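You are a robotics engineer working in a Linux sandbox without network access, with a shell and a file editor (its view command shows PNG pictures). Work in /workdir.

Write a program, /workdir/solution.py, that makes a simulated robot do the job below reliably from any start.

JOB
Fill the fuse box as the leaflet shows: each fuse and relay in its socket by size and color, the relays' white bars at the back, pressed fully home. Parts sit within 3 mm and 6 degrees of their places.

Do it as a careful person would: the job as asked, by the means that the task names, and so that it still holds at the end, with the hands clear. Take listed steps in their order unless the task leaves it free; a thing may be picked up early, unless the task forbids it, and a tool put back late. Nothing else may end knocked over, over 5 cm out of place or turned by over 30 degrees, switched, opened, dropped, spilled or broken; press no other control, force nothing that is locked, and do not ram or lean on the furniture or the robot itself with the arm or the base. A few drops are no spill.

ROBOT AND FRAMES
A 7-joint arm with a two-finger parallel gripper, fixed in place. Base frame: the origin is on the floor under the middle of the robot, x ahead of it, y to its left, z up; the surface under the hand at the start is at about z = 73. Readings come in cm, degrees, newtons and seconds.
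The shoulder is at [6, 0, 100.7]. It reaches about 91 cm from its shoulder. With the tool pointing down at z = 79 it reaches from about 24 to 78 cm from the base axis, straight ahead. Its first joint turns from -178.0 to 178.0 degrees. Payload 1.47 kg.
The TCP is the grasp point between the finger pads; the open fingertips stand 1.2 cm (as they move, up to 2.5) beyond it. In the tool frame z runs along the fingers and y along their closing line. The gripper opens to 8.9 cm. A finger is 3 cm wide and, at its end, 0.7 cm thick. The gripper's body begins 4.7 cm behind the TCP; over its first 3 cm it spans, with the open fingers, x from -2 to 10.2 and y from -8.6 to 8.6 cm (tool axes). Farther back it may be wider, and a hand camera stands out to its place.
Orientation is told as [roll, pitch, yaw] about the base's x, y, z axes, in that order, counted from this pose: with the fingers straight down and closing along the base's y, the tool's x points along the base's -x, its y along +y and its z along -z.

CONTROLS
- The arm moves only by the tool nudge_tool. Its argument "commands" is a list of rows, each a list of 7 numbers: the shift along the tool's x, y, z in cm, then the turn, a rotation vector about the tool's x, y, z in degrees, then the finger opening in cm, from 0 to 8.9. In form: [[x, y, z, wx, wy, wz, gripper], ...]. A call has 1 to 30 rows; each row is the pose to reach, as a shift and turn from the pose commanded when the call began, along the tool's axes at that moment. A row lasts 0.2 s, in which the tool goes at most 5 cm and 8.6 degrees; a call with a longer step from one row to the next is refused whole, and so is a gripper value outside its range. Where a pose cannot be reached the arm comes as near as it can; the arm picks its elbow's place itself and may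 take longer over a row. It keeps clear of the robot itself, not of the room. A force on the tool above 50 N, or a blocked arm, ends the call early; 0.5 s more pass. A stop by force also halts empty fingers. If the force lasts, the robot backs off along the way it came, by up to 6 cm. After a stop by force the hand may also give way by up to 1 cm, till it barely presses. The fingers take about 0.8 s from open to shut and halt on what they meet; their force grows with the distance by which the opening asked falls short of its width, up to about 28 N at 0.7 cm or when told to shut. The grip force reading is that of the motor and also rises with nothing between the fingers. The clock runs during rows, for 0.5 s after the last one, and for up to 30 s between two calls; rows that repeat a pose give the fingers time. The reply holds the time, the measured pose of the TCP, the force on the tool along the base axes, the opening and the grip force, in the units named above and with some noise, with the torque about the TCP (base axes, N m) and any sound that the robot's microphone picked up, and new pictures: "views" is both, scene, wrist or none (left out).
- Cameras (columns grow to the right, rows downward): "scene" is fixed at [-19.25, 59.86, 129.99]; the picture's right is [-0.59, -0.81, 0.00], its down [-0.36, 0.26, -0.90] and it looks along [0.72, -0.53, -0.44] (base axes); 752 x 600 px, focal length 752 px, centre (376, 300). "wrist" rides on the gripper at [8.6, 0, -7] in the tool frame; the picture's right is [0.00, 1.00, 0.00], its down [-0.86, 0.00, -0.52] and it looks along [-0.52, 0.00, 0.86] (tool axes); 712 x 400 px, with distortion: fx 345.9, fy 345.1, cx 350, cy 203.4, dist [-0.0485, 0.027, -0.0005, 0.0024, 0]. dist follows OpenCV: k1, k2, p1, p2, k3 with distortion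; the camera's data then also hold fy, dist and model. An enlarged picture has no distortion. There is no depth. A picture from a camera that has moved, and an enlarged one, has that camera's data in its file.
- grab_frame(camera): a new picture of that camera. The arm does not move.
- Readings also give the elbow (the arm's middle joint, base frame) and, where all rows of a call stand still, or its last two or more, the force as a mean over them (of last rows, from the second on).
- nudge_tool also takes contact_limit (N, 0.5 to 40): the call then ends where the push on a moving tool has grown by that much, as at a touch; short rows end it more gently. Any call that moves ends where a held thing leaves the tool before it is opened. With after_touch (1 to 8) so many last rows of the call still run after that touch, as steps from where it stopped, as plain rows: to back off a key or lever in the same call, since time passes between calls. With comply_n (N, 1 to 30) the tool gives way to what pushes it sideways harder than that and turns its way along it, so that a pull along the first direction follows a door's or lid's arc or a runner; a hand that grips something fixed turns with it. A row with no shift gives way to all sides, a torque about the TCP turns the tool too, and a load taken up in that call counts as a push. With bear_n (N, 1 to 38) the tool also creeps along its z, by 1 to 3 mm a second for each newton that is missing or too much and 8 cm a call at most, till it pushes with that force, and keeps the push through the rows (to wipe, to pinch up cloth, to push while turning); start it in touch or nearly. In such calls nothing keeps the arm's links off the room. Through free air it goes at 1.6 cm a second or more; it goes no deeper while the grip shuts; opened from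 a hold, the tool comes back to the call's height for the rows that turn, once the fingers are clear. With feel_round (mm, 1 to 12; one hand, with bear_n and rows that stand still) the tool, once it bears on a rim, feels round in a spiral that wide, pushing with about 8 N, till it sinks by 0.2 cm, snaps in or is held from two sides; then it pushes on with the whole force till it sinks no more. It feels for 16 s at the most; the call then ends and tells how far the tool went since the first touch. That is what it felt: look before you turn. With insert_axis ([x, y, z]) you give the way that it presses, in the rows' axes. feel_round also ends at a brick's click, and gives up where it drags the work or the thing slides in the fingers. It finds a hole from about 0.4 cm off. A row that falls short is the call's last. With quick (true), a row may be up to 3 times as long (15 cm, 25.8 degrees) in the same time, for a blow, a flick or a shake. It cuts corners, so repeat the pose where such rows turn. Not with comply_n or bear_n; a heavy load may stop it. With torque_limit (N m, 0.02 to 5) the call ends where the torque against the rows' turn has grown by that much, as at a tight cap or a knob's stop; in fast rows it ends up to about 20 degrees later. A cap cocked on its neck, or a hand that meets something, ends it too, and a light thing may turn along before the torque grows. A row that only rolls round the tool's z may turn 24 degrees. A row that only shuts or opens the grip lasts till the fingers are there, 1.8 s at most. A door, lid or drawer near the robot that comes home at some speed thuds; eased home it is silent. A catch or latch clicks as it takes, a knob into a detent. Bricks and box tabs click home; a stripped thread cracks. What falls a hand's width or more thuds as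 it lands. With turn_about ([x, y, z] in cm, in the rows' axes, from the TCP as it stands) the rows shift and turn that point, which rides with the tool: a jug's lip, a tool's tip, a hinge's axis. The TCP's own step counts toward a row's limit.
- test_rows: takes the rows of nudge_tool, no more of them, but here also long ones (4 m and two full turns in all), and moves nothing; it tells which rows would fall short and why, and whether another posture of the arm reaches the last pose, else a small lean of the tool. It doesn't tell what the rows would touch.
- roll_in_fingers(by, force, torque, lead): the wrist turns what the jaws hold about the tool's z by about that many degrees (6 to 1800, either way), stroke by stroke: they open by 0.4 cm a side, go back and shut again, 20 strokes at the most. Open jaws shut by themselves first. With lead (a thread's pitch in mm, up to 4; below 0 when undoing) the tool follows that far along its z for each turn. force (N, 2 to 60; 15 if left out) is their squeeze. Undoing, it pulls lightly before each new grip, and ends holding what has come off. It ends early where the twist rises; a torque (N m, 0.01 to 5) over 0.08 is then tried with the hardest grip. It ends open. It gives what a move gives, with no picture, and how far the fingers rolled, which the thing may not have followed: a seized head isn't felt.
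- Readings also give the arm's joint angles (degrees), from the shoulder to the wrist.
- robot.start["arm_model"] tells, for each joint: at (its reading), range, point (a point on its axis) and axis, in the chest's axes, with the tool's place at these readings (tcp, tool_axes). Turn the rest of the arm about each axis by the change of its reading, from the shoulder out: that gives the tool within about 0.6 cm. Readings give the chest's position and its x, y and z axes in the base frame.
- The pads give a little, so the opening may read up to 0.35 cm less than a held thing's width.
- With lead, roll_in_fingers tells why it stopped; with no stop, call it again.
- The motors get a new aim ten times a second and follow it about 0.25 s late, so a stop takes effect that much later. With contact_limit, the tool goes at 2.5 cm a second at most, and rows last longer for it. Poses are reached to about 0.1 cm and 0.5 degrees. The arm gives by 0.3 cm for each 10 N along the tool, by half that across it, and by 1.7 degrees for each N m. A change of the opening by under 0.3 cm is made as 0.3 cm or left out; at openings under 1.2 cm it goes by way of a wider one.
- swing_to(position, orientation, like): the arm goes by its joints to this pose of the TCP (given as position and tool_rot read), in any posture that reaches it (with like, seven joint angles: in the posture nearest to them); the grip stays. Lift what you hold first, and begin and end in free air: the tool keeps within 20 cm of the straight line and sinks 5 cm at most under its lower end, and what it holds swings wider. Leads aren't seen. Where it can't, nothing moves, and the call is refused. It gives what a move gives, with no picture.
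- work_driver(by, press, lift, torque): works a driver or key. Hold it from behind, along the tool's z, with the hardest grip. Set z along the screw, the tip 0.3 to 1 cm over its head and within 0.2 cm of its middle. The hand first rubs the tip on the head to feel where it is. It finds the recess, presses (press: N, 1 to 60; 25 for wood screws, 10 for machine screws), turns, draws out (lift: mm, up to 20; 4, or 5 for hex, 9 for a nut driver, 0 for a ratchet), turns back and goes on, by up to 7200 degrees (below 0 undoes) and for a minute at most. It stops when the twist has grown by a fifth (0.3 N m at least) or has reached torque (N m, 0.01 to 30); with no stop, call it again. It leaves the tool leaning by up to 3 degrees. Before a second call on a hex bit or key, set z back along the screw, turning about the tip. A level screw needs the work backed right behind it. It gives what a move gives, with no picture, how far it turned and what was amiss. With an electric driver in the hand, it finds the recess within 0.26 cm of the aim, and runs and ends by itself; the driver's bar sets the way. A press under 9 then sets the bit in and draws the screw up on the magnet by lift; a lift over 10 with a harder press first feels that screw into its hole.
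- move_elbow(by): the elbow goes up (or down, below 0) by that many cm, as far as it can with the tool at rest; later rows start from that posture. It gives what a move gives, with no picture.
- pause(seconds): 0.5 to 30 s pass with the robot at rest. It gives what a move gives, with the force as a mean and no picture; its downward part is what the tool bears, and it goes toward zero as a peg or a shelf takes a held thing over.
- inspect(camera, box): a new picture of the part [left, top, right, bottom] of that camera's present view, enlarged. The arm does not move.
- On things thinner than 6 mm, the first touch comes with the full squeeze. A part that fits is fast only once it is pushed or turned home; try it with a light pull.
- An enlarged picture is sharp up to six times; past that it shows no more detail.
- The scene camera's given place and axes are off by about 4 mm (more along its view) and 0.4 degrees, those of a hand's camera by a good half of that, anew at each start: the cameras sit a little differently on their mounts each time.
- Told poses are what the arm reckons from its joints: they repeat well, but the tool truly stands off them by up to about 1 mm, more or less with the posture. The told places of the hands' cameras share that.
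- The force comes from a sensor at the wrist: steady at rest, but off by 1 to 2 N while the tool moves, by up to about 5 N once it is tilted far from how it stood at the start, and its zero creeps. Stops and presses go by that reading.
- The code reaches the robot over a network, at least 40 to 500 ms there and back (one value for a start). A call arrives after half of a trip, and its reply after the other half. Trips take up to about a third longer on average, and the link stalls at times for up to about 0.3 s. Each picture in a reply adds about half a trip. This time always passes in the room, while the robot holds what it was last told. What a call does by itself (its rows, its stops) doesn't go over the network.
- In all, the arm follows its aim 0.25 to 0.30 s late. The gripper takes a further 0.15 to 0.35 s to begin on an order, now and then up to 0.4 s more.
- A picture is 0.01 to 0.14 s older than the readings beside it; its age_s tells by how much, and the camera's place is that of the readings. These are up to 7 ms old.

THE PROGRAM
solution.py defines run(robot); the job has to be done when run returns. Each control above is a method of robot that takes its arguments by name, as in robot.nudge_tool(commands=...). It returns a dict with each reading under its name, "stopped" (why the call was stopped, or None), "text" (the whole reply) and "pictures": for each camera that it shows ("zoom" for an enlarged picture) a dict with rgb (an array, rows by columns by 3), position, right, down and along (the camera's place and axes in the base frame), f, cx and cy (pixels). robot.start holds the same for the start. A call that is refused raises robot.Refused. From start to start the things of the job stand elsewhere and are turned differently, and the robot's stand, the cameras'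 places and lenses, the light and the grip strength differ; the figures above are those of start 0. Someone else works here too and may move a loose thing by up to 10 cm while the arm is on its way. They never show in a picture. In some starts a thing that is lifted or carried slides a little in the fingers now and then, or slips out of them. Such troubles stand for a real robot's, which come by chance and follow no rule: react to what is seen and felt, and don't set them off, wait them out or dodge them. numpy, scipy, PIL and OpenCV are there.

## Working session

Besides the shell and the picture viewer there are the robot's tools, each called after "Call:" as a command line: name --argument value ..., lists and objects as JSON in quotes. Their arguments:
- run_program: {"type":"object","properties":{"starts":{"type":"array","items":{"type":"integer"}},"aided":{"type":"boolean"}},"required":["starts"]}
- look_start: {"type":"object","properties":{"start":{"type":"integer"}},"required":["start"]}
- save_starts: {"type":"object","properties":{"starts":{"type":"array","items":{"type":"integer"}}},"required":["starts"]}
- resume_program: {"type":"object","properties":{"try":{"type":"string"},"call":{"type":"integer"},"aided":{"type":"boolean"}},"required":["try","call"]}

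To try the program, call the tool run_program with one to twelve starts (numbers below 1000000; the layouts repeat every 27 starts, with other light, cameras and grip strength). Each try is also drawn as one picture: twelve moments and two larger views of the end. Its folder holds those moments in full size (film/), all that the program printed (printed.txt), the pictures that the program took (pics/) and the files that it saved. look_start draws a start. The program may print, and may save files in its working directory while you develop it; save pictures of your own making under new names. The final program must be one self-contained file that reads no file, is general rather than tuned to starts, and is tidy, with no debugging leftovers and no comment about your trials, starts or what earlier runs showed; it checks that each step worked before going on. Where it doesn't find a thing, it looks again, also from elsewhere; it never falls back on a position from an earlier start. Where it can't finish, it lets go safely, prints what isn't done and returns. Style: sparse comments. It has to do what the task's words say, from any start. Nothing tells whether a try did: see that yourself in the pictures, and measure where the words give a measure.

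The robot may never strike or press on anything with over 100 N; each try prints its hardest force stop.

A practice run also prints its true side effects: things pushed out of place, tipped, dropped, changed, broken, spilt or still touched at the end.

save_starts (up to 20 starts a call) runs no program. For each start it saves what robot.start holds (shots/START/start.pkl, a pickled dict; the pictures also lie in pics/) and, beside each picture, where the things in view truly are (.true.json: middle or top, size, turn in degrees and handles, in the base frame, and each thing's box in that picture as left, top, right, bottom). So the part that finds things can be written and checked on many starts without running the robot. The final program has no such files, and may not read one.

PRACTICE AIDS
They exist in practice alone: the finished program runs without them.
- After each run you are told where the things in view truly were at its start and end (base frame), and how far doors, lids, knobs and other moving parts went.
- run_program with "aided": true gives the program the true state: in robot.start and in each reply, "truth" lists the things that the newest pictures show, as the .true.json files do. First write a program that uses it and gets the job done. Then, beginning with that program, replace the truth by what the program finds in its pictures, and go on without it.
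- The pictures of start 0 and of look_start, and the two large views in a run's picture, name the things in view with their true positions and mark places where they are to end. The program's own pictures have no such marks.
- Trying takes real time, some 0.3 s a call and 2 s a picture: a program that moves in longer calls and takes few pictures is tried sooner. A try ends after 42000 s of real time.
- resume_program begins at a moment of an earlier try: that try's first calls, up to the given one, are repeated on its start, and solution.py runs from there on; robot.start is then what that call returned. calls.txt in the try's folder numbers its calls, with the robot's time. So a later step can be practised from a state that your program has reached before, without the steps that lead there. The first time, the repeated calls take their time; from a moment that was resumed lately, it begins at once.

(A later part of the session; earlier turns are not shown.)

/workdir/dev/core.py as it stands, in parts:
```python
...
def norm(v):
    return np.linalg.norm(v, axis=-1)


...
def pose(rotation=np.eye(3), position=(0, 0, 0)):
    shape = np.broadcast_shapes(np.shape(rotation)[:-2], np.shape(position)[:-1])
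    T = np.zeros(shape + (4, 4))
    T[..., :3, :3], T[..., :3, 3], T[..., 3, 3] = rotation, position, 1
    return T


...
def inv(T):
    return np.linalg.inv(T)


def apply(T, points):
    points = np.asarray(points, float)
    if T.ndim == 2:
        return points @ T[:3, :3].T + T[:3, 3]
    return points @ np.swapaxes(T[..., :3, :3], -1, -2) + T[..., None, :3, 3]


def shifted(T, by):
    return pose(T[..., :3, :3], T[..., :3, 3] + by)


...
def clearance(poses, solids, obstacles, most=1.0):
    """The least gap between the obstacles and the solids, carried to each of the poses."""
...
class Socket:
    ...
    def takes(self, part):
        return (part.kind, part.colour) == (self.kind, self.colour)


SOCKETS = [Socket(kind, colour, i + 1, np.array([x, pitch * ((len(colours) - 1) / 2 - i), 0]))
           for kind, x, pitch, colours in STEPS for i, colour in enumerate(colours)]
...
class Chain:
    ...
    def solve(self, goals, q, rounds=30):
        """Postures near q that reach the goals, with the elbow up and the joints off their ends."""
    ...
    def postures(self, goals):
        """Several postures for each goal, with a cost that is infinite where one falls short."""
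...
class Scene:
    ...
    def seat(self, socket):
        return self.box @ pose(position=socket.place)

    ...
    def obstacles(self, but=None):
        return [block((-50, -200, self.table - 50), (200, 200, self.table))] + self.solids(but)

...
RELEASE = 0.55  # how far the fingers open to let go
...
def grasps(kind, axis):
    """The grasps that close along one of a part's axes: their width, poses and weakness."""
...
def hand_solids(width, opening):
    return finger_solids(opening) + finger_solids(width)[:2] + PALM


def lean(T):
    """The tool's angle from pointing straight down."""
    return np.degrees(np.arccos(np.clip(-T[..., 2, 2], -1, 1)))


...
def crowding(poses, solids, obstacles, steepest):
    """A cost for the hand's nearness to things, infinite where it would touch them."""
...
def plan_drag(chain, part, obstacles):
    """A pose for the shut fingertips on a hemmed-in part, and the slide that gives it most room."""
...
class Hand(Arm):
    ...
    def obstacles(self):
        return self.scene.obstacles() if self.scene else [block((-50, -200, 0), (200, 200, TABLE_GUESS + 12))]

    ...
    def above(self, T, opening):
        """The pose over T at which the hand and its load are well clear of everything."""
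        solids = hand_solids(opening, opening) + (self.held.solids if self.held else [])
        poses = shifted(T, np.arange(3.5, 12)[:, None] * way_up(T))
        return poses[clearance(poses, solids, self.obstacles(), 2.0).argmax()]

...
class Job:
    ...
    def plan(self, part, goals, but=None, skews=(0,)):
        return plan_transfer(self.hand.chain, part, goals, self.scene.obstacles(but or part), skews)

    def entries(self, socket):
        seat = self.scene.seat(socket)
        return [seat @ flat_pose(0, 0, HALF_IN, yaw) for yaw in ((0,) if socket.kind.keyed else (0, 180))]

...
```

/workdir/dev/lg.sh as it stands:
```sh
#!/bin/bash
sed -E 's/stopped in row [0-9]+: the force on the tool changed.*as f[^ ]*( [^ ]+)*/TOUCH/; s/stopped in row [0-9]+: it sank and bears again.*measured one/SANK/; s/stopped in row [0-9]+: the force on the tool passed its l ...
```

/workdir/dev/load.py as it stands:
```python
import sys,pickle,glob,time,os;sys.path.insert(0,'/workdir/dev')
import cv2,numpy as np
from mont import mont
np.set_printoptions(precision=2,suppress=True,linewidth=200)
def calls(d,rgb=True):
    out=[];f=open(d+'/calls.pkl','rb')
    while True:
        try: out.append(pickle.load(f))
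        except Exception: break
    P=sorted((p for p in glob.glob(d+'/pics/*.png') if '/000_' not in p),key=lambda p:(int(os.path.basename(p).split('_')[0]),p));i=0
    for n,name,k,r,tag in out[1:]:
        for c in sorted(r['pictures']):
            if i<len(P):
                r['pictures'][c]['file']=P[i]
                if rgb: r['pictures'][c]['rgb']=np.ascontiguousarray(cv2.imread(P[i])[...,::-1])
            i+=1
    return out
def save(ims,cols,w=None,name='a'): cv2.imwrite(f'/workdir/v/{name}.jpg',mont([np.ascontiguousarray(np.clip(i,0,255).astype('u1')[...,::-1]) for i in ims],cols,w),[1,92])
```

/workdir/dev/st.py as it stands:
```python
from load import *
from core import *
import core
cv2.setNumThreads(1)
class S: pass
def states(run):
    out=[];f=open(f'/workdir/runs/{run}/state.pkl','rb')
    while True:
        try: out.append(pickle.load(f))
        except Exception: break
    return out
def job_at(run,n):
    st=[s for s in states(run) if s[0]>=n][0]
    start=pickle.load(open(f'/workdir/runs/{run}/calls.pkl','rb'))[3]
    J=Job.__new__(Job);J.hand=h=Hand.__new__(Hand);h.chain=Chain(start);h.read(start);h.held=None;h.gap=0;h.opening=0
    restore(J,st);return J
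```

```bash
cd /workdir && dev/lg.sh 015_start12 170 | grep -E "survey|seen.*orange" | cut -c1-170 | head -30; dev/lg.sh 015_start12 170 | grep -A8 "pick 1558"; ls runs/015_start12 | head -20
```

```text
 survey 69 0 0 22 [array([ 58.41, -23.54]), array([58.44, 33.48])]
 seen [ 41.79 -18.01 73.82] 3 orange maxi fuse [ 41.72 -18.14 73.42] [ 0. 1. -0.01] 0.9 47
 seen [ 43.53 -24.51 73.82] 3 orange maxi fuse [ 43.59 -24.55 73.39] [ 0. -1. 0.] 0.91 48
 survey 308 17 17 20 [array([ 58.43, -23.51]), array([58.72, 33.48])]
 survey 454 16 16 18 [array([58.52, 33.45]), array([ 58.41, -23.62])]
 survey 700 15 15 18 [array([58.44, 33.49]), array([ 58.46, -23.5 ])]
 survey 821 13 9 18 [array([58.56, 33.48]), array([ 43.37, -24.49])]
 seen [ 36.29 -15.76 73.82] 3 orange maxi fuse [ 36.59 -15.93 73.35] [ 0.01 1. -0. ] 0.83 44
 seen [ 33.53 -22.25 73.82] 3 orange maxi fuse [ 34.15 -22.61 73.36] [-0. 1. 0.01] 0.83 43
 survey 1033 13 13 16 [array([58.52, 33.46]), array([ 43.34, -24.48])]
 survey 1253 10 10 11 [array([58.65, 33.49]), array([ 43.42, -24.44])]
 seen [35.07 29.97 73.44] 3 orange maxi fuse [35.01 29.97 73.42] [ 0. -1. -0.01] 0.9 47
 survey 1558 6 6 12 [array([58.66, 33.46]), array([ 43.41, -24.53])]
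 survey 1610 5 5 9 [array([58.44, 33.47]), array([ 43.31, -24.47])]
 seen [41.81 20.24 73.82] 3 orange maxi fuse [41.77 20.09 73.4 ] [-0.01 1. -0.01] 0.88 47
 seen [35.09 30.01 73.47] 3 orange maxi fuse [35.13 29.97 73.4 ] [ 0. 1. -0.01] 0.91 46
 survey 1861 4 4 7 [array([58.73, 33.49]), array([ 43.34, -24.44])]
 survey 1969 3 3 7 [array([58.56, 33.43]), array([ 43.38, -24.49])]
 survey 2141 4 4 6 [array([ 43.36, -24.44]), array([58.69, 33.49])]
 survey 2311 4 4 7 [array([58.63, 33.48]), array([ 43.34, -24.49])]
 survey 2473 4 4 7 [array([58.69, 33.46]), array([ 43.32, -24.48])]
 survey 2636 4 4 9 [array([58.69, 33.5 ]), array([ 43.37, -24.41])]
 survey 2810 4 4 5 [array([58.66, 33.46]), array([ 43.35, -24.48])]
 survey 2879 3 2 5 [array([ 43.34, -24.45]), array([58.44, 33.48])]
 seen [ 36.29 -15.76 73.82] 3 orange maxi fuse [ 36.58 -15.95 73.43] [ 0.01 1. -0.01] 0.87 44
 seen [39.5 11.95 73.48] 3 orange maxi fuse [39.52 11.88 73.44] [ 0. 1. -0.01] 0.89 46
 pick 1558 orange maxi fuse [ 36.59 -15.93 73.35] cost 5.8 width 3.4 open 4.6 skew 0 lean 1 -> 0
 hover [-0.01 0.07 0.11] 0.6 0.75 14.2
 stop [-0.02 -0.1 1.53] [-0.6 2.6 2.8]
TROUBLE 1564 the hand met something on its way down 
 posture differs [ 20. -1. -0. 129. -97. 23. 99.] [ -6. -1. 26. 129. -96. 23. 100.]
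leaflet 1.3242191092295819 [81.13 2.85 73.02] -3.0132748858860077
 survey 1610 5 5 9 [array([58.44, 33.47]), array([ 43.31, -24.47])]
 seen [41.81 20.24 73.82] 3 orange maxi fuse [41.77 20.09 73.4 ] [-0.01 1. -0.01] 0.88 47
SOCKET maxi fuse 1 (orange) call 1619 time (2518, 311, 1023)
calls.pkl
calls.txt
film
film.png
keep.pkl
log.txt
pics
printed.txt
solution.py
state.pkl
```

```bash
cd /workdir && dev/lg.sh 015_start12 190 | sed -n '/pick 595/,/pick 896/p' | grep -v "settle" | cut -c1-170 | head -70; cat dev/moves.py; cd dev; python moves.py 015_start12 | head -20
```

```text
 pick 595 black small relay [52.95 36.36 76.08] cost 1.6 width 1.6 open 2.8 skew 0 lean 1 -> 0
 hover [0.06 0.01 0.02] 0.3 0.99 10.2
 gap 1.55 [-0.3 1. 0.7]
 box error [ 0. -0. -0.] 9 0.002
 held [1.02 0.06 0.42] [ -1.58 -25.56 1.24] 0.8 12.0 SLID 0.50
 held [-0.12 0.02 -0.02] [ 0.97 -0.02 0.13] 0.62 11.8 
 over 614 [-0. 0.05 0.37] [ 0.37 0.42 -0.1 ] [-6.5 2.8 16.2] None 
 down 615 [-0. -0.01 0.38] [ 0.01 0.53 -0.13] [-1.8 2.5 2. ] TOUCH 
 felt 616 [-0.02 -0.04 0.35] [-0.73 -0.14 -1.08] [-1.2 -3.9 10.5] None 
 held [0.08 0. 0.05] [-0.93 0.12 -0.31] 0.75 12.0 
 held [ 0.03 -0.01 -0.01] [ 0.01 -0.24 -0.18] 0.64 12.0 
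 over 625 [0.09 0.08 0.4 ] [ 0.25 -0.41 0.02] [ 1. 6.4 14.7] None 
 down 626 [ 0.1 -0. 0.41] [ 0.25 -0.21 -0.08] [-0.2 1.7 1.9] TOUCH 
 felt 627 [0.05 0.17 0.37] [-0.57 -0.2 -1.29] [-1.3 -3.6 9.6] None 
 held [ 0. -0.03 0.04] [-0.05 0.37 0.2 ] 0.73 12.0 
 held [-0.05 0.04 0.01] [ 0.73 0.04 -0.25] 0.61 11.7 
 over 636 [-0.02 0.02 0.39] [0.11 0.62 0.05] [-8.8 2.8 18.8] None 
 down 637 [ 0.22 -0.06 0.38] [-0.07 0.12 0.04] [-0.4 0.9 2.7] TOUCH 
 felt 638 [-0.68 -0.16 0.4 ] [-0.35 -0.28 1.47] [ 1. -3.6 8.8] None 
TROUBLE 639 the blades did not find the socket 
 held [ 0.03 -0.01 -0. ] [-0.38 0.22 -0.12] 0.71 11.7 
 seen [ 33.53 -31.56 75.84] 3 black small relay [ 35.25 -33.65 74.13] [-1. -0. -0.] 0.92 35
 posture differs [ 20. -1. -0. 129. -97. 23. 99.] [ -6. -1. 26. 129. -97. 23. 100.]
leaflet 1.3278261934086764 [81.13 2.85 73.02] -2.7561803625135446
 survey 700 15 15 18 [array([58.44, 33.49]), array([ 58.46, -23.5 ])]
SOCKET small relay 2 (black) call 700 time (1073, 120, 989)
 pick 700 black small relay [ 35.25 -33.65 74.13] cost 5.1 width 1.6 open 2.8 skew 0 lean 45 -> 45
 hover [0. 0.04 0.01] 0.1 0.98 10.0
 gap 1.55 [-0.1 1.6 0.9]
 REFUSED 717 swing_to
 box error [ 0.02 -0.01 0.04] 4 0.002
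 held [ 0.03 0.03 -0.05] [-0.17 -0.21 0.22] 0.89 7.1 
 held [ 0. 0. -0.03] [-0.11 -0.47 -1.03] 0.93 7.1 
 over 727 [ 0. -0. 0.14] [ 0. -0.11 0.11] [-0.3 1.5 0.3] None 
 down 728 [-0.02 0.02 -0.18] [ 0. -0.11 0.11] [-0.7 1.5 0. ] TOUCH 
 felt 729 [ 0.02 0.04 -0.67] [ 1.09 -4.11 -0.33] [0.4 2. 0.7] SANK 
 touch [ 0.09 -0.02 0.53] [-0.2 2.1 1.2]
 press 739 [0.13 0.05 0.37] [-2.4 1.5 22. ] None
 press 740 [ 0.11 0.02 -0.04] [-2.6 1.5 38.2] snap None
SOCKET small relay 3 (blue) call 741 time (1137, 123, 989)
 pick 741 blue small relay [ 71.59 -18.26 73.79] cost 5.2 width 2.3 open 3.5 skew 0 lean 55 -> 35
 hover [ 0.03 -0.04 0.01] 1.2 0.89 14.9
 gap 2.29 [0.3 1.9 0.3]
 held [ 0.04 -0.05 0.03] [-0.15 0.66 0.81] 0.91 12.8 
 seen [ 33.63 -31.47 77.19] 3 None cartridge fuse [ 34.75 -30.69 75.2 ] [-0.22 0.23 0.95] 0.33 26 lean 0.32 0.36
TROUBLE 772 the part is not where it was put 
 posture differs [ 20. -1. -0. 129. -97. 23. 99.] [ -8. -1. 28. 129. -97. 23. 100.]
leaflet 1.327270521108054 [81.14 2.85 73.02] -2.9256056534159964
 survey 821 13 9 18 [array([58.56, 33.48]), array([ 43.37, -24.49])]
 seen [80.56 21.72 73.82] 3 grey large relay [82.1 21.01 75.49] [-0.09 0.1 0.99] 0.37 44 lean 0.37 0.37
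 seen [ 45.29 -19.51 75.62] 3 yellow maxi fuse [ 45.57 -19.2 75.79] [ 0. -0. 1.] 0.93 31
 seen [ 36.29 -15.76 73.82] 3 orange maxi fuse [ 36.59 -15.93 73.35] [ 0.01 1. -0. ] 0.83 44
 seen [ 33.53 -22.25 73.82] 3 orange maxi fuse [ 34.15 -22.61 73.36] [-0. 1. 0.01] 0.83 43
 seen [ 34.28 -38.25 73.82] 3 blue small relay [ 34. -38.29 74.1 ] [-1. -0. -0.] 0.92 41
 seen [ 41.29 -14.51 75.62] 3 yellow maxi fuse [ 41.55 -14.29 75.83] [-0.01 0. 1. ] 0.92 31
 seen [80.31 16.22 73.82] 3 None maxi fuse [80.78 14.5 75.24] [-0.02 -0.05 1. ] 0.45 37 lean 0.45 0.41
 seen [80.05 12.97 73.82] 3 None cartridge fuse [81.51 13.91 75.33] [1. 0. 0.] 0.41 34 lean 0.41 0.41
 seen [ 42.53 -26.01 75.62] 3 green maxi fuse [ 43.18 -24.47 75.93] [-0. 0. 1.] 0.93 31
SOCKET small relay 3 (blue) call 896 time (1374, 168, 989)
 pick 896 blue small relay [ 34. -38.29 74.1 ] cost 5.1 width 1.6 open 2.8 skew 0 lean 45 -> 45
from load import *
# lists truth changes of things that are not near the tool
for d in sys.argv[1:]:
    C=calls('/workdir/runs/'+d,False);seen=[];pos=None
    for n,name,k,r,t in C:
        if 'position' in r: pos=np.array(r['position']);gap=r['finger_gap']
        for x in r.get('truth') or []:
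            c=np.array(x['centre'])
            if not any(m==x['name'] and np.linalg.norm(c-p)<.4 for m,p in seen):
                seen.append((x['name'],c))
                if n>230 and c[2]<76.5: print(d[-7:],n,x['name'],c,'tool',pos)
start12 261 grey large relay [ 48.7 -47.7  74.4] tool [ 53.76 -43.19  80.53]
start12 340 grey large relay [ 33.9 -31.1  74.4] tool [ 34.78 -31.97  76.07]
start12 397 black large relay [78.6  4.2 74.4] tool [62.77 -1.84 84.61]
start12 510 blue small relay [ 74.3 -32.7  73.8] tool [ 75.12 -33.12  77.42]
start12 526 blue small relay [ 74.6 -32.   73.8] tool [ 75.29 -32.48  77.42]
start12 548 blue small relay [ 33.2 -32.   73.8] tool [ 33.38 -31.87  76.21]
start12 644 black small relay [ 32.9 -30.9  75. ] tool [ 33.6  -31.85  77.4 ]
start12 645 black small relay [ 34.9 -33.2  74.1] tool [ 33.6  -31.85  77.4 ]
start12 753 blue small relay [ 65.3 -23.8  75.9] tool [ 65.09 -24.48  78.53]
start12 753 yellow maxi fuse [ 57.  -18.2  75.3] tool [ 65.09 -24.48  78.53]
start12 754 blue small relay [ 59.2 -25.8  75.8] tool [ 59.5  -26.72  78.4 ]
start12 754 yellow maxi fuse [ 51.6 -19.2  75.3] tool [ 59.5  -26.72  78.4 ]
start12 755 blue small relay [ 51.3 -28.   76.4] tool [ 52.09 -29.15  78.81]
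start12 755 orange maxi fuse [ 37.6 -15.7  73.4] tool [ 52.09 -29.15  78.81]
start12 755 yellow maxi fuse [ 46.4 -19.2  75.3] tool [ 52.09 -29.15  78.81]
start12 756 orange maxi fuse [ 36.8 -15.3  73.4] tool [ 35.32 -33.1   84.01]
start12 756 yellow maxi fuse [ 45.5 -19.1  75.3] tool [ 35.32 -33.1   84.01]
start12 762 blue small relay [ 34.5 -38.   74.1] tool [ 35.12 -33.09  83.81]
start12 952 black small relay [39.3 12.6 73.8] tool [39.51 12.65 76.28]
start12 1274 red cartridge fuse [35.3 29.5 73.7] tool [34.7  28.96 75.8 ]
```

View /workdir/runs/015_start12/film.png

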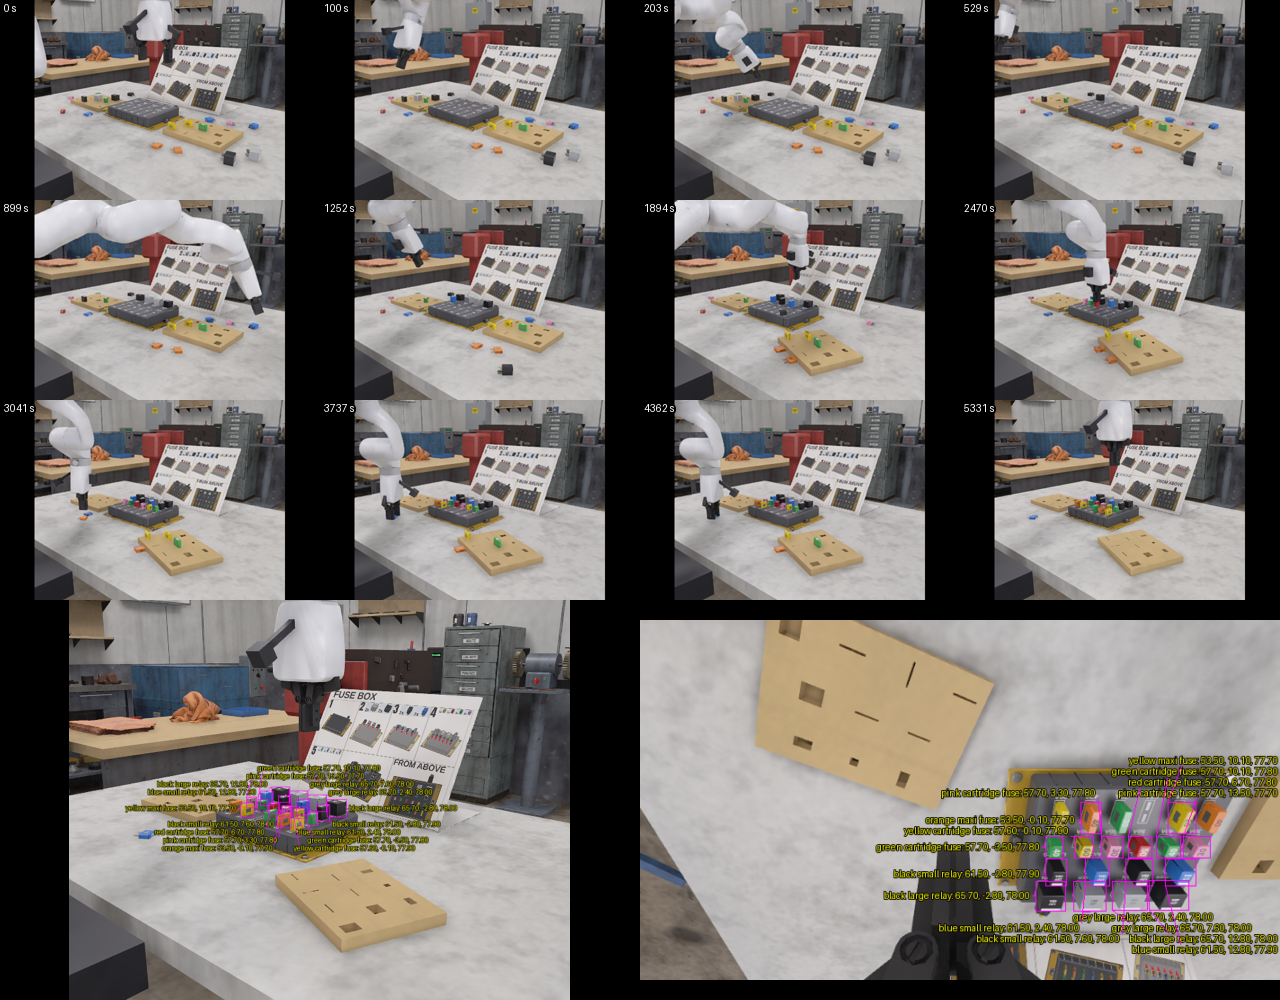

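```bash
cd /workdir && dev/lg.sh 015_start14 170 | grep -B6 "TROUBLE 795"; dev/lg.sh 015_start10 170 | grep -B4 -A3 -E "TROUBLE (521|851)"; dev/lg.sh 015_start9 170 | grep -B9 -A6 -E "TROUBLE 409"; dev/lg.sh 015_start8 170 | grep -B6 -A3 -E "TROUBLE 1236"
```

```text
 held [-0.02 0.06 -0.05] [ 0.46 0.18 -0.84] 0.93 15.5 
 seen [ 43.52 -13.41 73.77] 3 black small relay [ 43.52 -13.42 73.76] [ 0.01 -1. -0.01] 0.91 47
 pick 787 black small relay [ 43.52 -13.42 73.76] cost 8.9 width 2.3 open 3.5 skew 0 lean 65 -> 25
 hover [-0.05 -0.01 0.03] 0.7 0.91 14.6
 settle [ 0.01 -0.02 -0.01] 0.17
 gap 2.28 [2.1 0.8 0.6]
TROUBLE 795 a place is out of reach 
 press 520 [ 0.02 -0.02 -0.03] [-1.5 -0.1 36.8] snap None
SOCKET small relay 1 (blue) call 521 time (782, 146, 962)
CHAOS drag
 drag 521 [ 75.5 -24.32 73.85] [0.71 0.71 0. ]
TROUBLE 521 a place is out of reach 
leaflet 1.2939856962073568 [85.87 -9.74 73.04] -3.6691455564499917
 survey 565 16 16 19 [array([63.4 , 23.46]), array([ 63.4 , -33.54])]
SOCKET small relay 1 (blue) call 565 time (826, 155, 982)
--
 pick 843 black small relay [ 61.25 -11.27 78.42] cost 6.9 width 1.6 open 2.8 skew 0 lean 70 -> 20
 hover [-0.01 0.03 0.03] 0.2 0.96 14.7
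 settle [-0.03 0.02 -0. ] 0.3
 gap 1.56 [ 0. -1.6 -1.4]
TROUBLE 851 a place is out of reach 
 SUPPRESSED Trouble('a place is out of reach') 
leaflet 1.2962784112121932 [85.97 -9.56 73.04] -3.926240079822455
 survey 907 12 12 15 [array([63.41, 23.48]), array([ 63.62, -33.53])]
 survey 384 16 16 28 [array([58.35, 23.55]), array([ 58.45, -33.42])]
 seen [ 66.72 -20.69 73.78] 3 black large relay [ 66.28 -20.85 75.19] [ 0.75 -0.61 -0.25] 0.91 56 lean 0.44 0.82
SOCKET large relay 4 (black) call 393 time (530, 71, 969)
CHAOS drag
 drag 393 [ 66.28 -20.85 75.19] [ 5.8 -1.55 0. ]
 on it [-0.08 -0.03 -0.54] [ 0.1 -0.1 0.6]
 on it [-0.09 -0.06 -0.68] [0.2 0.1 0.6]
 dragged [ 5.74 -1.53 -0.69] [0.3 0. 0.5]
 seen [ 72.02 -22.38 75.19] 3 None cartridge fuse [ 70.09 -20.53 75.29] [-0.16 -0.17 0.97] 0.12 27 lean 0.10 0.20
TROUBLE 409 the part is not where it was put 
leaflet 1.3267370461936667 [80.59 6.94 72.98] -3.0097000059414785
 survey 462 16 16 24 [array([58.35, 23.53]), array([ 58.61, -33.44])]
 seen [ 65.22 -20.19 73.78] 3 black large relay [ 65.25 -20.15 74.36] [ 1. 0. -0.] 0.93 58
SOCKET large relay 4 (black) call 471 time (643, 92, 970)
CHAOS drag
 drag 471 [ 65.25 -20.15 74.36] [6.5 0. 0. ]
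 settle [ 0.06 -0.04 -0.04] 0.48
 settle [-0. 0.03 -0.03] 0.46
 over 1232 [ 0. -0.03 0.23] [ 0.45 0.06 -0.07] [-1.9 0.7 -1.1] None 
 down 1233 [ 0.01 -0.03 -0.13] [ 0.25 0.11 -0.05] [-1.9 0.5 -0.9] TOUCH 
 felt 1234 [-0.25 0.37 -0.19] [-0.34 1.14 3.22] [-1.7 1.3 -1.1] SANK 
 held [ 0.1 -0.04 0.13] [-0.85 0.51 -0.75] 0.79 10.3 
TROUBLE 1236 the part has slid in the fingers 
 held [0.01 0.02 0. ] [-0.46 0.67 0.06] 0.92 10.6 
 seen [36.61 27.94 75.02] 3 green cartridge fuse [38.29 26.46 73.58] [-0.02 1. -0.01] 0.89 34
leaflet 1.3194623200705877 [80.11 -5.36 72.99] 0.7013015089407099
```

```bash
cd /workdir && dev/lg.sh 015_start12 170 | sed -n '/pick 1373/,/SOCKET/p' | grep -v settle; for r in 014_start26 014_start6 014_start1 015_start8 015_start9 015_start10 015_start12 015_start13 015_start14; do dev/lg.sh $r 170 | grep -E "^ (press|touch)|SOCKET" | awk '/SOCKET/{if(l)print l; l=""; next} /press/{l=$0} END{if(l)print l}' ; done | grep -v snap | head -30
```

```text
 pick 1373 yellow cartridge fuse [35.13 29.91 73.61] cost 7.2 width 1.7 open 2.9 skew 0 lean 60 -> 30
 hover [0.03 0. 0.02] 0.2 0.86 12.2
 gap 1.71 [0.9 2. 0.2]
 box error [ 0.02 -0.06 -0.05] 6 0.004
 held [-0.04 0.02 0.02] [-0.62 -1.21 1.01] 0.88 9.1 
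 held [ 0.03 -0.02 -0. ] [ 0.13 -0.24 0.23] 0.86 9.3 
 over 1394 [-0.05 0.01 0.22] [0.01 0.02 0.24] [0.7 1.9 0.3] None 
 down 1395 [ 0.03 0.01 -0.2 ] [-0.09 0.02 0.24] [0.5 2.1 1.1] TOUCH 
 felt 1396 [-0.02 0.02 -0.43] [-1. -0.57 -0.72] [0.6 1.4 0.6] SANK 
 touch [-0.01 -0.03 0.57] [0.2 1.5 1.3]
 press 1405 [ 0.04 -0.01 0.11] [-1.9 1.6 17.6] snap None
SOCKET cartridge fuse 6 (green) call 1406 time (2231, 281, 1010)
 press 1557 [ 0.13 0.08 -0.06] [-3.9 0.4 23.7] None
 press 1909 [ 0.08 0.03 -0.05] [-2.2 0.7 23.3] None
```

```bash
cd /workdir && for r in 014_start26 014_start6 014_start1 015_start8 015_start9 015_start10 015_start12 015_start13 015_start14; do echo $r $(dev/lg.sh $r 200 | grep -oE "LIMIT [0-9]+" | cut -c7- | tr '\n' ' '); done; dev/lg.sh 015_start13 200 | grep -E "^ (press|touch)" | head -48
```

```text
014_start26 50 52 50 50
014_start6
014_start1 50 50 57 58 62 50
015_start8 62 52 50
015_start9 57
015_start10 58 50
015_start12 65 57 50 50
015_start13 50 50
015_start14 55 56 54 50
 touch [0.07 0.01 0.6 ] [-0.5 -0.7 0.2]
 press 305 [0.17 0.01 0.45] [-4. -0.7 22.5] None
 press 306 [ 0.13 -0.04 -0.03] [-2.3 -0.3 36.6] snap None
 touch [0.07 0.01 0.53] [-0.4 -0.6 0. ]
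 press 336 [0.12 0.02 0.01] [-2. -0.2 17.9] snap None
 touch [0.03 0.02 0.5 ] [-1.5 -0.4 1.1]
 press 534 [ 0.07 0.03 -0. ] [-5.2 -0.7 21.9] snap None
 touch [0.05 0.04 0.57] [-0.6 -0.5 1.1]
 press 606 [0.12 0.18 0.43] [-3.5 1. 22.2] None
 press 607 [ 0.09 0.2 -0.02] [-1.9 0.9 36.1] snap None
 touch [0.04 0.04 0.48] [-0.8 -0.2 1.1]
 press 684 [ 0.07 0.12 -0.03] [-5.2 -0.6 22.7] snap None
 touch [0.03 0.01 0.51] [-1.3 -0.6 2.2]
 press 914 [ 0.1 -0.01 0.4 ] [-4.4 -0.9 23.4] None
 press 915 [ 0.02 -0.01 -0.02] [-2.3 -0.6 37. ] snap None
 touch [ 0.04 -0.08 0.44] [-1.3 -0.3 1.7]
 press 970 [ 0.03 -0.05 -0.02] [-6.3 -0.5 22.5] snap None
 touch [ 0.1 -0.02 0.56] [-0.2 -1. 1. ]
 press 1032 [0.14 0. 0.37] [-3.4 -0.2 23.1] None
 press 1033 [ 0.11 0. -0.02] [-2.1 -0.3 37.2] snap None
 touch [-0.01 -0. 0.52] [-0.6 -0.9 1. ]
 press 1068 [ 0.01 -0.02 -0.02] [-4.1 -2. 17.9] snap None
 touch [ 0.04 -0.06 0.54] [-0.5 -1.1 1.1]
 press 1099 [ 0.01 -0.1 -0.01] [-0.5 -1. 1. ] snap LIMIT 50
 touch [0.07 0.03 0.54] [-0.3 -0.5 2.2]
 press 1127 [ 0.15 0.12 -0. ] [-2.1 -0.4 17.9] snap None
 touch [ 0.06 -0.02 0.55] [ 0. -0.9 1.6]
 press 1189 [ 0.09 0.09 -0.06] [-1.4 -0.1 17.6] snap None
 touch [0.02 0.01 0.51] [-0.5 -1.2 1. ]
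 press 1339 [-0.02 -0.04 -0.05] [-4.4 -1.2 20.2] snap None
 touch [ 0.13 -0.02 0.32] [-1. -0.6 1.7]
 press 1467 [ 0.07 0.06 -0.04] [-4.5 0.5 23.1] snap None
 touch [0. 0.04 0.5 ] [-0.5 -1.5 2. ]
 press 1583 [ 0.03 0.09 -0.03] [-2.6 -1.4 19.3] snap None
 touch [0.01 0.01 0.53] [-0.9 -1.2 2. ]
 press 1611 [ 0.15 0.03 -0.03] [-4.8 -1.3 23.9] snap None
 touch [0.01 0.04 0.43] [-0.9 -0.9 1.8]
 press 1644 [ 0.11 0.07 -0.03] [-5.1 -1.3 24.5] snap None
 touch [-0. -0.04 0.51] [-0.9 -1. 2. ]
 press 1676 [ 0.04 -0.06 0.42] [-3.5 -1.2 22.8] None
 press 1677 [-0. -0.07 -0.04] [-1.7 -0.7 36.4] snap None
 touch [-0. 0.01 0.53] [-0.9 -1. 2. ]
 press 1706 [ 0.14 0.01 -0.03] [-4.6 -0.2 24.1] snap None
 touch [ 0.15 -0.01 0.51] [-0.8 -1.1 2.2]
 press 1741 [0.13 0.01 0.37] [-1.9 -0.5 22.5] None
 press 1742 [ 0.08 0.03 -0.02] [-0.2 -0.7 1.5] snap LIMIT 50
```

```bash
cd /workdir/dev && cat > t20.py <<'EOF'
from st import *
J=job_at('015_start12',1861);sc=J.scene
so=SOCKETS[16]
p=[p for p in sc.parts if so.takes(p)][0]
print(np.degrees(J.hand.chain.range).round().T)
for dz in (0,.02,.04,.06,.1):
    q=replace(p,T=shifted(p.T,Z*dz));width,G,weak=grasps(p.kind,0);ob=sc.obstacles(p)
    tk=crowding(q.T@G,hand_solids(width,width+1.2),ob,72);G=G[np.isfinite(tk)];weak=weak[np.isfinite(tk)]
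    o=''
    for g in J.entries(so):
        c=crowding(g@G,hand_solids(width,width+RELEASE),ob,62);ok=np.isfinite(c)
        o+=f' {ok.sum()} {np.unique(lean(g@G[ok]).round())} area {(4/weak[ok]**2).max() if ok.any() else 0:.2f}'
    x=J.plan(q,J.entries(so),p)
    print(dz,len(G),o,x and x.cost)
EOF
python t20.py
```

```text
[[-175. -116. -175.   -3. -175.  -95. -175.]
 [ 175.  118.  175.  181.  175.  178.  175.]]
0 540  0 [] area 0.00 0 [] area 0.00 None
0.02 612  0 [] area 0.00 0 [] area 0.00 None
0.04 720  0 [] area 0.00 1 [40.] area 0.32 8.363237210704524
0.06 800  0 [] area 0.00 1 [40.] area 0.32 8.227073538920552
0.1 994  0 [] area 0.00 3 [35. 40.] area 0.37 7.961505302860772
```

```bash
cd /workdir/dev && cat > t20.py <<'EOF'
from st import *
J=job_at('015_start12',1861);sc=J.scene
so=SOCKETS[16]
p=[p for p in sc.parts if so.takes(p)][0]
q=replace(p,T=shifted(p.T,Z*.06));width,G,weak=grasps(p.kind,0);ob=sc.obstacles(p)
tk=crowding(q.T@G,hand_solids(width,width+1.2),ob,72);G=G[np.isfinite(tk)];weak=weak[np.isfinite(tk)]
for g in J.entries(so):
  for L in (20,25,30,35,40,45):
    m=np.abs(lean(g@G)-L)<2
    if not m.any(): continue
    H=hand_solids(width,width+RELEASE);c=clearance(g@G[m],H,ob);i=c.argmax();T=(g@G[m])[i]
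    per=np.array([[clearance(T[None],[h],[o])[0] for o in ob] for h in H]);a,b=np.unravel_index(per.argmin(),per.shape)
    print(L,m.sum(),c.max().round(2),T[:3,2],'solid',a,'obst',b,ob[b][0][:3,3],ob[b][1],per.min(1))
for s,x in sc.filled.items(): print(s,(x.T[:3,3]-sc.seat(s)[:3,3]),end=';')
EOF
python t20.py
```

```text
30 4 -0.29 [-0.   -0.5  -0.87] solid 10 obst 2 [59.55  4.98 75.12] [ 9.3 11.   2.1] [-0.26 -0.26  0.78  0.27  1.    1.    1.    1.    1.    1.   -0.29 -0.29  1.    1.    1.    1.    1.    1.  ]
35 5 -0.0 [-0.   -0.57 -0.82] solid 11 obst 52 [53.55 10.09 78.35] [1.45 0.45 1.1 ] [ 0.05  0.05  0.98  0.28  1.    1.    1.    1.    1.    1.   -0.   -0.    1.    1.    1.    1.    1.    1.  ]
40 6 -0.0 [-0.   -0.64 -0.77] solid 11 obst 52 [53.55 10.09 78.35] [1.45 0.45 1.1 ] [ 0.27  0.27  0.98  0.28  1.    1.    1.    1.    1.    1.    0.   -0.    1.    1.    1.    1.    1.    1.  ]
45 7 -0.0 [-0.   -0.71 -0.71] solid 11 obst 52 [53.55 10.09 78.35] [1.45 0.45 1.1 ] [ 0.05  0.05  0.97  0.28  0.95  0.88  1.    1.    1.    1.   -0.   -0.    1.    1.    1.    1.    1.    1.  ]
30 4 -0.29 [ 0.    0.5  -0.87] solid 10 obst 2 [59.55  4.98 75.12] [ 9.3 11.   2.1] [-0.26 -0.26  0.28  0.78  1.    1.    1.    1.    1.    1.   -0.29 -0.29  1.    1.    1.    1.    1.    1.  ]
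35 5 0.02 [ 0.    0.57 -0.82] solid 10 obst 2 [59.55  4.98 75.12] [ 9.3 11.   2.1] [0.05 0.05 0.27 1.   1.   1.   1.   1.   1.   1.   0.02 0.02 1.   1.   1.   1.   1.   1.  ]
40 6 0.24 [ 0.    0.64 -0.77] solid 10 obst 2 [59.55  4.98 75.12] [ 9.3 11.   2.1] [0.27 0.27 0.28 1.   1.   1.   1.   1.   1.   1.   0.24 0.24 1.   1.   1.   1.   1.   1.  ]
45 7 0.02 [ 0.    0.71 -0.71] solid 10 obst 2 [59.55  4.98 75.12] [ 9.3 11.   2.1] [0.05 0.05 0.27 1.   0.88 1.   1.   1.   1.   1.   0.02 0.02 1.   1.   0.74 1.   1.   1.  ]
large relay 1 (black) [0. 0. 0.];large relay 2 (grey) [0. 0. 0.];large relay 3 (grey) [0. 0. 0.];large relay 4 (black) [0. 0. 0.];small relay 1 (blue) [0. 0. 0.];small relay 2 (black) [0. 0. 0.];small relay 3 (blue) [0. 0. 0.];small relay 4 (black) [0. 0. 0.];cartridge fuse 1 (pink) [0. 0. 0.];cartridge fuse 2 (green) [0. 0. 0.];cartridge fuse 3 (red) [0. 0. 0.];cartridge fuse 4 (pink) [0. 0. 0.];cartridge fuse 5 (yellow) [0. 0. 0.];cartridge fuse 6 (green) [0. 0. 0.];maxi fuse 1 (orange) [0. 0. 0.];maxi fuse 2 (yellow) [0. 0. 0.];
```

```bash
cd /workdir/dev && cat > t20.py <<'EOF'
from st import *
J=job_at('015_start12',1861);sc=J.scene
so=SOCKETS[16]
p=[p for p in sc.parts if so.takes(p)][0]
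q=replace(p,T=shifted(p.T,Z*.06));width,G,weak=grasps(p.kind,0);ob=sc.obstacles(p)
g=J.entries(so)[1]
m=(np.abs(lean(g@G)-30)<2)&(np.abs(lean(q.T@G)-60)<2);G=G[m];weak=weak[m]
H=hand_solids(width,width+RELEASE);c=clearance(g@G,H,ob);H2=hand_solids(width,width+1.2);t=clearance(q.T@G,H2,ob)
for i in np.argsort(-np.minimum(c,t))[:8]:
    T=q.T@G[i];per=np.array([[clearance(T[None],[h],[o])[0] for o in ob] for h in H2]);a,b=np.unravel_index(per.argmin(),per.shape)
    print(c[i].round(2),t[i].round(2),weak[i].round(2),apply(inv(G[i]),p.kind.middle),a,b)
print(sc.table,q.middle)
EOF
python t20.py
```

```text
0.27 -0.05 3.54 [-1.2   0.    2.53] 16 50
0.22 -0.05 3.33 [-1.2   0.    2.46] 16 50
0.1 -0.05 3.0 [-1.2   0.    2.32] 16 50
0.16 -0.05 3.16 [-1.2   0.    2.39] 16 50
0.04 -0.05 2.85 [-1.2   0.    2.25] 16 50
-0.02 -0.05 2.72 [-1.2   0.    2.18] 16 50
-0.08 -0.05 2.61 [-1.2   0.    2.11] 16 50
-0.14 -0.05 2.52 [-1.2   0.    2.04] 16 50
73.02462719456335 [39.49 23.98 73.47]
```

```bash
cd /workdir/dev && cat > t20.py <<'EOF'
from st import *
def rep(J,T):
    for h in (0,2,4,5,6,8):
        q,c=J.hand.chain.postures(shifted(T,Z*h)[None]);i=c[0].argmin()
        q2,ok=J.hand.chain.solve(np.repeat(shifted(T,Z*h)[None],7,0),q[0],60)
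        if h==0:i0=i
        print(h,c[0].round(1),np.degrees(q[0,i0]).round(),ok*1)
for run,n in (('015_start14',800),('015_start10',843)):
    J=job_at(run,n);sc=J.scene;so=SOCKETS[7]
    p=[p for p in sc.parts if so.takes(p)][0];x=J.plan(p,J.entries(so));print(run,p.middle,x and x.cost)
    if x: T=x.goal@x.grasp;print(T[:3]);rep(J,T)
J=job_at('015_start10',521);sc=J.scene
p=min(sc.parts,key=lambda p:norm(p.middle-[75.5,-24.3,73.8]));T,s=plan_drag(J.hand.chain,p,sc.obstacles(p));print(T[:3],J.hand.above(T,0)[:3,3]);rep(J,T)
EOF
python t20.py
```

```text
015_start14 [ 43.56 -13.48  73.79] 8.433758044800996
[[ -0.    -1.     0.    71.48]
 [ -0.91   0.     0.42 -19.65]
 [ -0.42  -0.    -0.91  81.65]]
0 [inf  1.  1. inf  1. inf inf] [-25.  72.  -0.  30.  23.  89.  63.] [0 1 1 0 1 0 0]
2 [inf 1.5 1.5 inf 1.5 inf inf] [-25.  74.   2.  23.  21.  94.  65.] [0 1 1 0 1 0 0]
4 [inf inf inf inf inf inf inf] [-26.  70.   6.  26.  18.  93.  66.] [0 0 0 0 0 0 0]
5 [inf inf inf inf inf inf inf] [-27.  69.   7.  28.  17.  94.  66.] [0 0 0 0 0 0 0]
6 [inf inf inf inf inf inf inf] [-27.  67.   8.  29.  16.  94.  67.] [0 0 0 0 0 0 0]
8 [inf inf inf inf inf inf inf] [-28.  64.  10.  32.  14.  93.  67.] [0 0 0 0 0 0 0]
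015_start10 [ 61.25 -11.27  78.42] 6.873921940084383
[[  0.94  -0.    -0.34  67.88]
 [ -0.    -1.     0.   -12.82]
 [ -0.34  -0.    -0.94  81.02]]
0 [0.8 0.8 0.8 inf inf inf inf] [-10.  69.   0.  34.  -4.  97. -10.] [1 1 1 0 0 0 0]
2 [1.1 1.1 1.1 inf inf inf inf] [-10.  70.   0.  28.  -4. 102. -10.] [1 1 1 0 0 0 0]
4 [1.3 1.3 1.7 inf inf inf inf] [-10.  69.  -1.  26.  -3. 104. -11.] [1 1 1 0 0 0 0]
5 [inf inf inf inf inf inf inf] [-10.  67.  -1.  28.  -3. 104. -11.] [0 0 0 0 0 0 0]
6 [inf inf inf inf inf inf inf] [-10.  72.  -1.  17.  -2. 110. -11.] [0 0 0 0 0 0 0]
8 [inf inf inf inf inf inf inf] [-10.  70.  -2.  17.  -2. 111. -11.] [0 0 0 0 0 0 0]
[[  1.    -0.    -0.    74.5 ]
 [ -0.    -1.     0.   -24.32]
 [ -0.     0.    -1.    77.05]] [ 74.5  -24.32  80.55]
0 [1.3 1.3 1.7 inf inf inf inf] [-20.  77.   0.  26.  -0.  76. -20.] [1 1 1 0 0 0 0]
2 [inf inf inf inf inf inf inf] [-20.  75.   0.  27.  -0.  78. -20.] [0 0 0 0 0 0 0]
4 [inf inf inf inf inf inf inf] [-20.  73.   0.  28.  -0.  79. -19.] [0 0 0 0 0 0 0]
5 [inf inf inf inf inf inf inf] [-20.  71.   0.  29.  -0.  80. -19.] [0 0 0 0 0 0 0]
6 [inf inf inf inf inf inf inf] [-20.  77.   0.  17.  -0.  86. -19.] [0 0 0 0 0 0 0]
8 [inf inf inf inf inf inf inf] [-20.  75.   0.  17.  -0.  87. -19.] [0 0 0 0 0 0 0]
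```

```bash
cd /workdir/dev && cat > t21.py <<'EOF'
from st import *
d='/workdir/runs/015_start12';C=calls(d,False)
ims=[]
for n,name,k,r,t in C[598:620]:
    if 'position' in r:
        R=Rotation.from_euler("xyz", r["tool_rot"], degrees=True).as_matrix()@np.diag([-1,1,-1]);T=pose(R,r['position']);F=r['wrist_force']
    x=[x for x in r.get('truth') or [] if x['name']=='black small relay' and norm(np.array(x['centre'])-T[:3,3])<6]
    print(n,name,T[:3,3],F,r.get('finger_gap'),[ (apply(inv(T),y['centre']),y.get('turn'),y.get('size')) for y in x],[os.path.basename(p['file']) for p in r['pictures'].values()])
    if 'zoom' in r['pictures']: ims.append(cv2.imread(r['pictures']['zoom']['file'])[...,::-1])
save(ims[:4],2,600)
EOF
python t21.py
```

```text
598 nudge_tool [52.97 36.37 82.54] [-0.1, 1.1, 0.9] 2.79 [] []
599 inspect [52.97 36.37 82.54] [-0.1, 1.1, 0.9] None [] ['656_zoom.png']
600 nudge_tool [52.99 36.42 77.99] [0.0, 1.1, 0.8] 2.79 [(array([0.  , 0.09, 2.49]), None, [2.3, 1.6, 3.7])] []
601 nudge_tool [52.99 36.4  77.96] [-0.3, 1.0, 0.7] 1.55 [(array([-0.02,  0.09,  2.46]), None, [2.3, 1.6, 3.7])] []
602 nudge_tool [52.98 36.39 82.52] [-0.1, 1.2, 0.4] 1.55 [(array([-0.03,  0.08,  2.42]), None, [2.3, 1.6, 3.7])] []
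603 swing_to [61.56  7.56 90.01] [-0.2, 1.3, 0.5] 1.55 [(array([-0.06, -0.04,  2.71]), None, [2.3, 1.6, 3.7])] []
604 swing_to [61.58  7.58 86.04] [-0.3, 1.1, 0.3] 1.55 [(array([-0.08, -0.02,  2.74]), None, [2.3, 1.6, 3.7])] []
605 pause [61.56  7.57 86.02] [-0.1, 1.1, 0.6] 1.55 [(array([-0.06, -0.03,  2.72]), None, [2.3, 1.6, 3.7])] []
606 grab_frame [61.56  7.57 86.02] [-0.1, 1.1, 0.6] None [(array([-0.06, -0.03,  2.72]), None, [2.3, 1.6, 3.7])] ['663_wrist.png']
607 inspect [61.56  7.57 86.02] [-0.1, 1.1, 0.6] None [(array([-0.06, -0.03,  2.72]), None, [2.3, 1.6, 3.7])] ['664_zoom.png']
608 nudge_tool [61.8   7.47 81.68] [-0.2, 1.0, 3.6] 1.55 [(array([-0.01, -0.04,  2.76]), None, [2.3, 1.6, 3.7])] []
609 inspect [61.8   7.47 81.68] [-0.2, 1.0, 3.6] None [(array([-0.01, -0.04,  2.76]), None, [2.3, 1.6, 3.7])] ['666_zoom.png']
610 nudge_tool [61.85  7.54 81.67] [-4.1, 1.8, 8.1] 1.55 [(array([ 0.04, -0.01,  2.72]), None, [2.3, 1.6, 3.7])] []
611 nudge_tool [61.88  7.53 81.67] [-4.8, 2.5, 9.8] 1.55 [(array([ 0.02, -0.02,  2.74]), None, [2.3, 1.6, 3.7])] []
612 nudge_tool [61.94  7.5  81.67] [-6.0, 2.3, 11.6] 1.55 [(array([-0.03, -0.04,  2.77]), None, [2.3, 1.6, 3.7])] []
613 nudge_tool [61.95  7.49 81.66] [-7.0, 2.1, 14.9] 1.55 [(array([-0.04, -0.05,  2.76]), None, [2.3, 1.6, 3.7])] []
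614 nudge_tool [61.95  7.49 81.66] [-6.5, 2.8, 16.2] 1.55 [(array([-0.05, -0.04,  2.76]), None, [2.3, 1.6, 3.7])] []
615 nudge_tool [61.96  7.46 81.67] [-1.8, 2.5, 2.0] 1.55 [(array([-0.05,  0.01,  2.77]), None, [2.3, 1.6, 3.7])] []
616 nudge_tool [61.89  7.47 81.65] [-1.2, -3.9, 10.5] 1.55 [(array([-0.02,  0.01,  2.72]), None, [2.3, 1.6, 3.7])] []
617 nudge_tool [61.73  7.91 82.63] [-0.2, 1.1, 0.5] 1.55 [(array([-0.06, -0.04,  2.72]), None, [2.3, 1.6, 3.7])] []
618 inspect [61.73  7.91 82.63] [-0.2, 1.1, 0.5] None [(array([ 0.03, -0.04,  2.68]), None, [2.3, 1.6, 3.7])] ['676_zoom.png']
619 nudge_tool [61.9   7.5  81.65] [-0.2, 2.5, 2.4] 1.55 [(array([-0.03, -0.01,  2.73]), None, [2.3, 1.6, 3.7])] []
```

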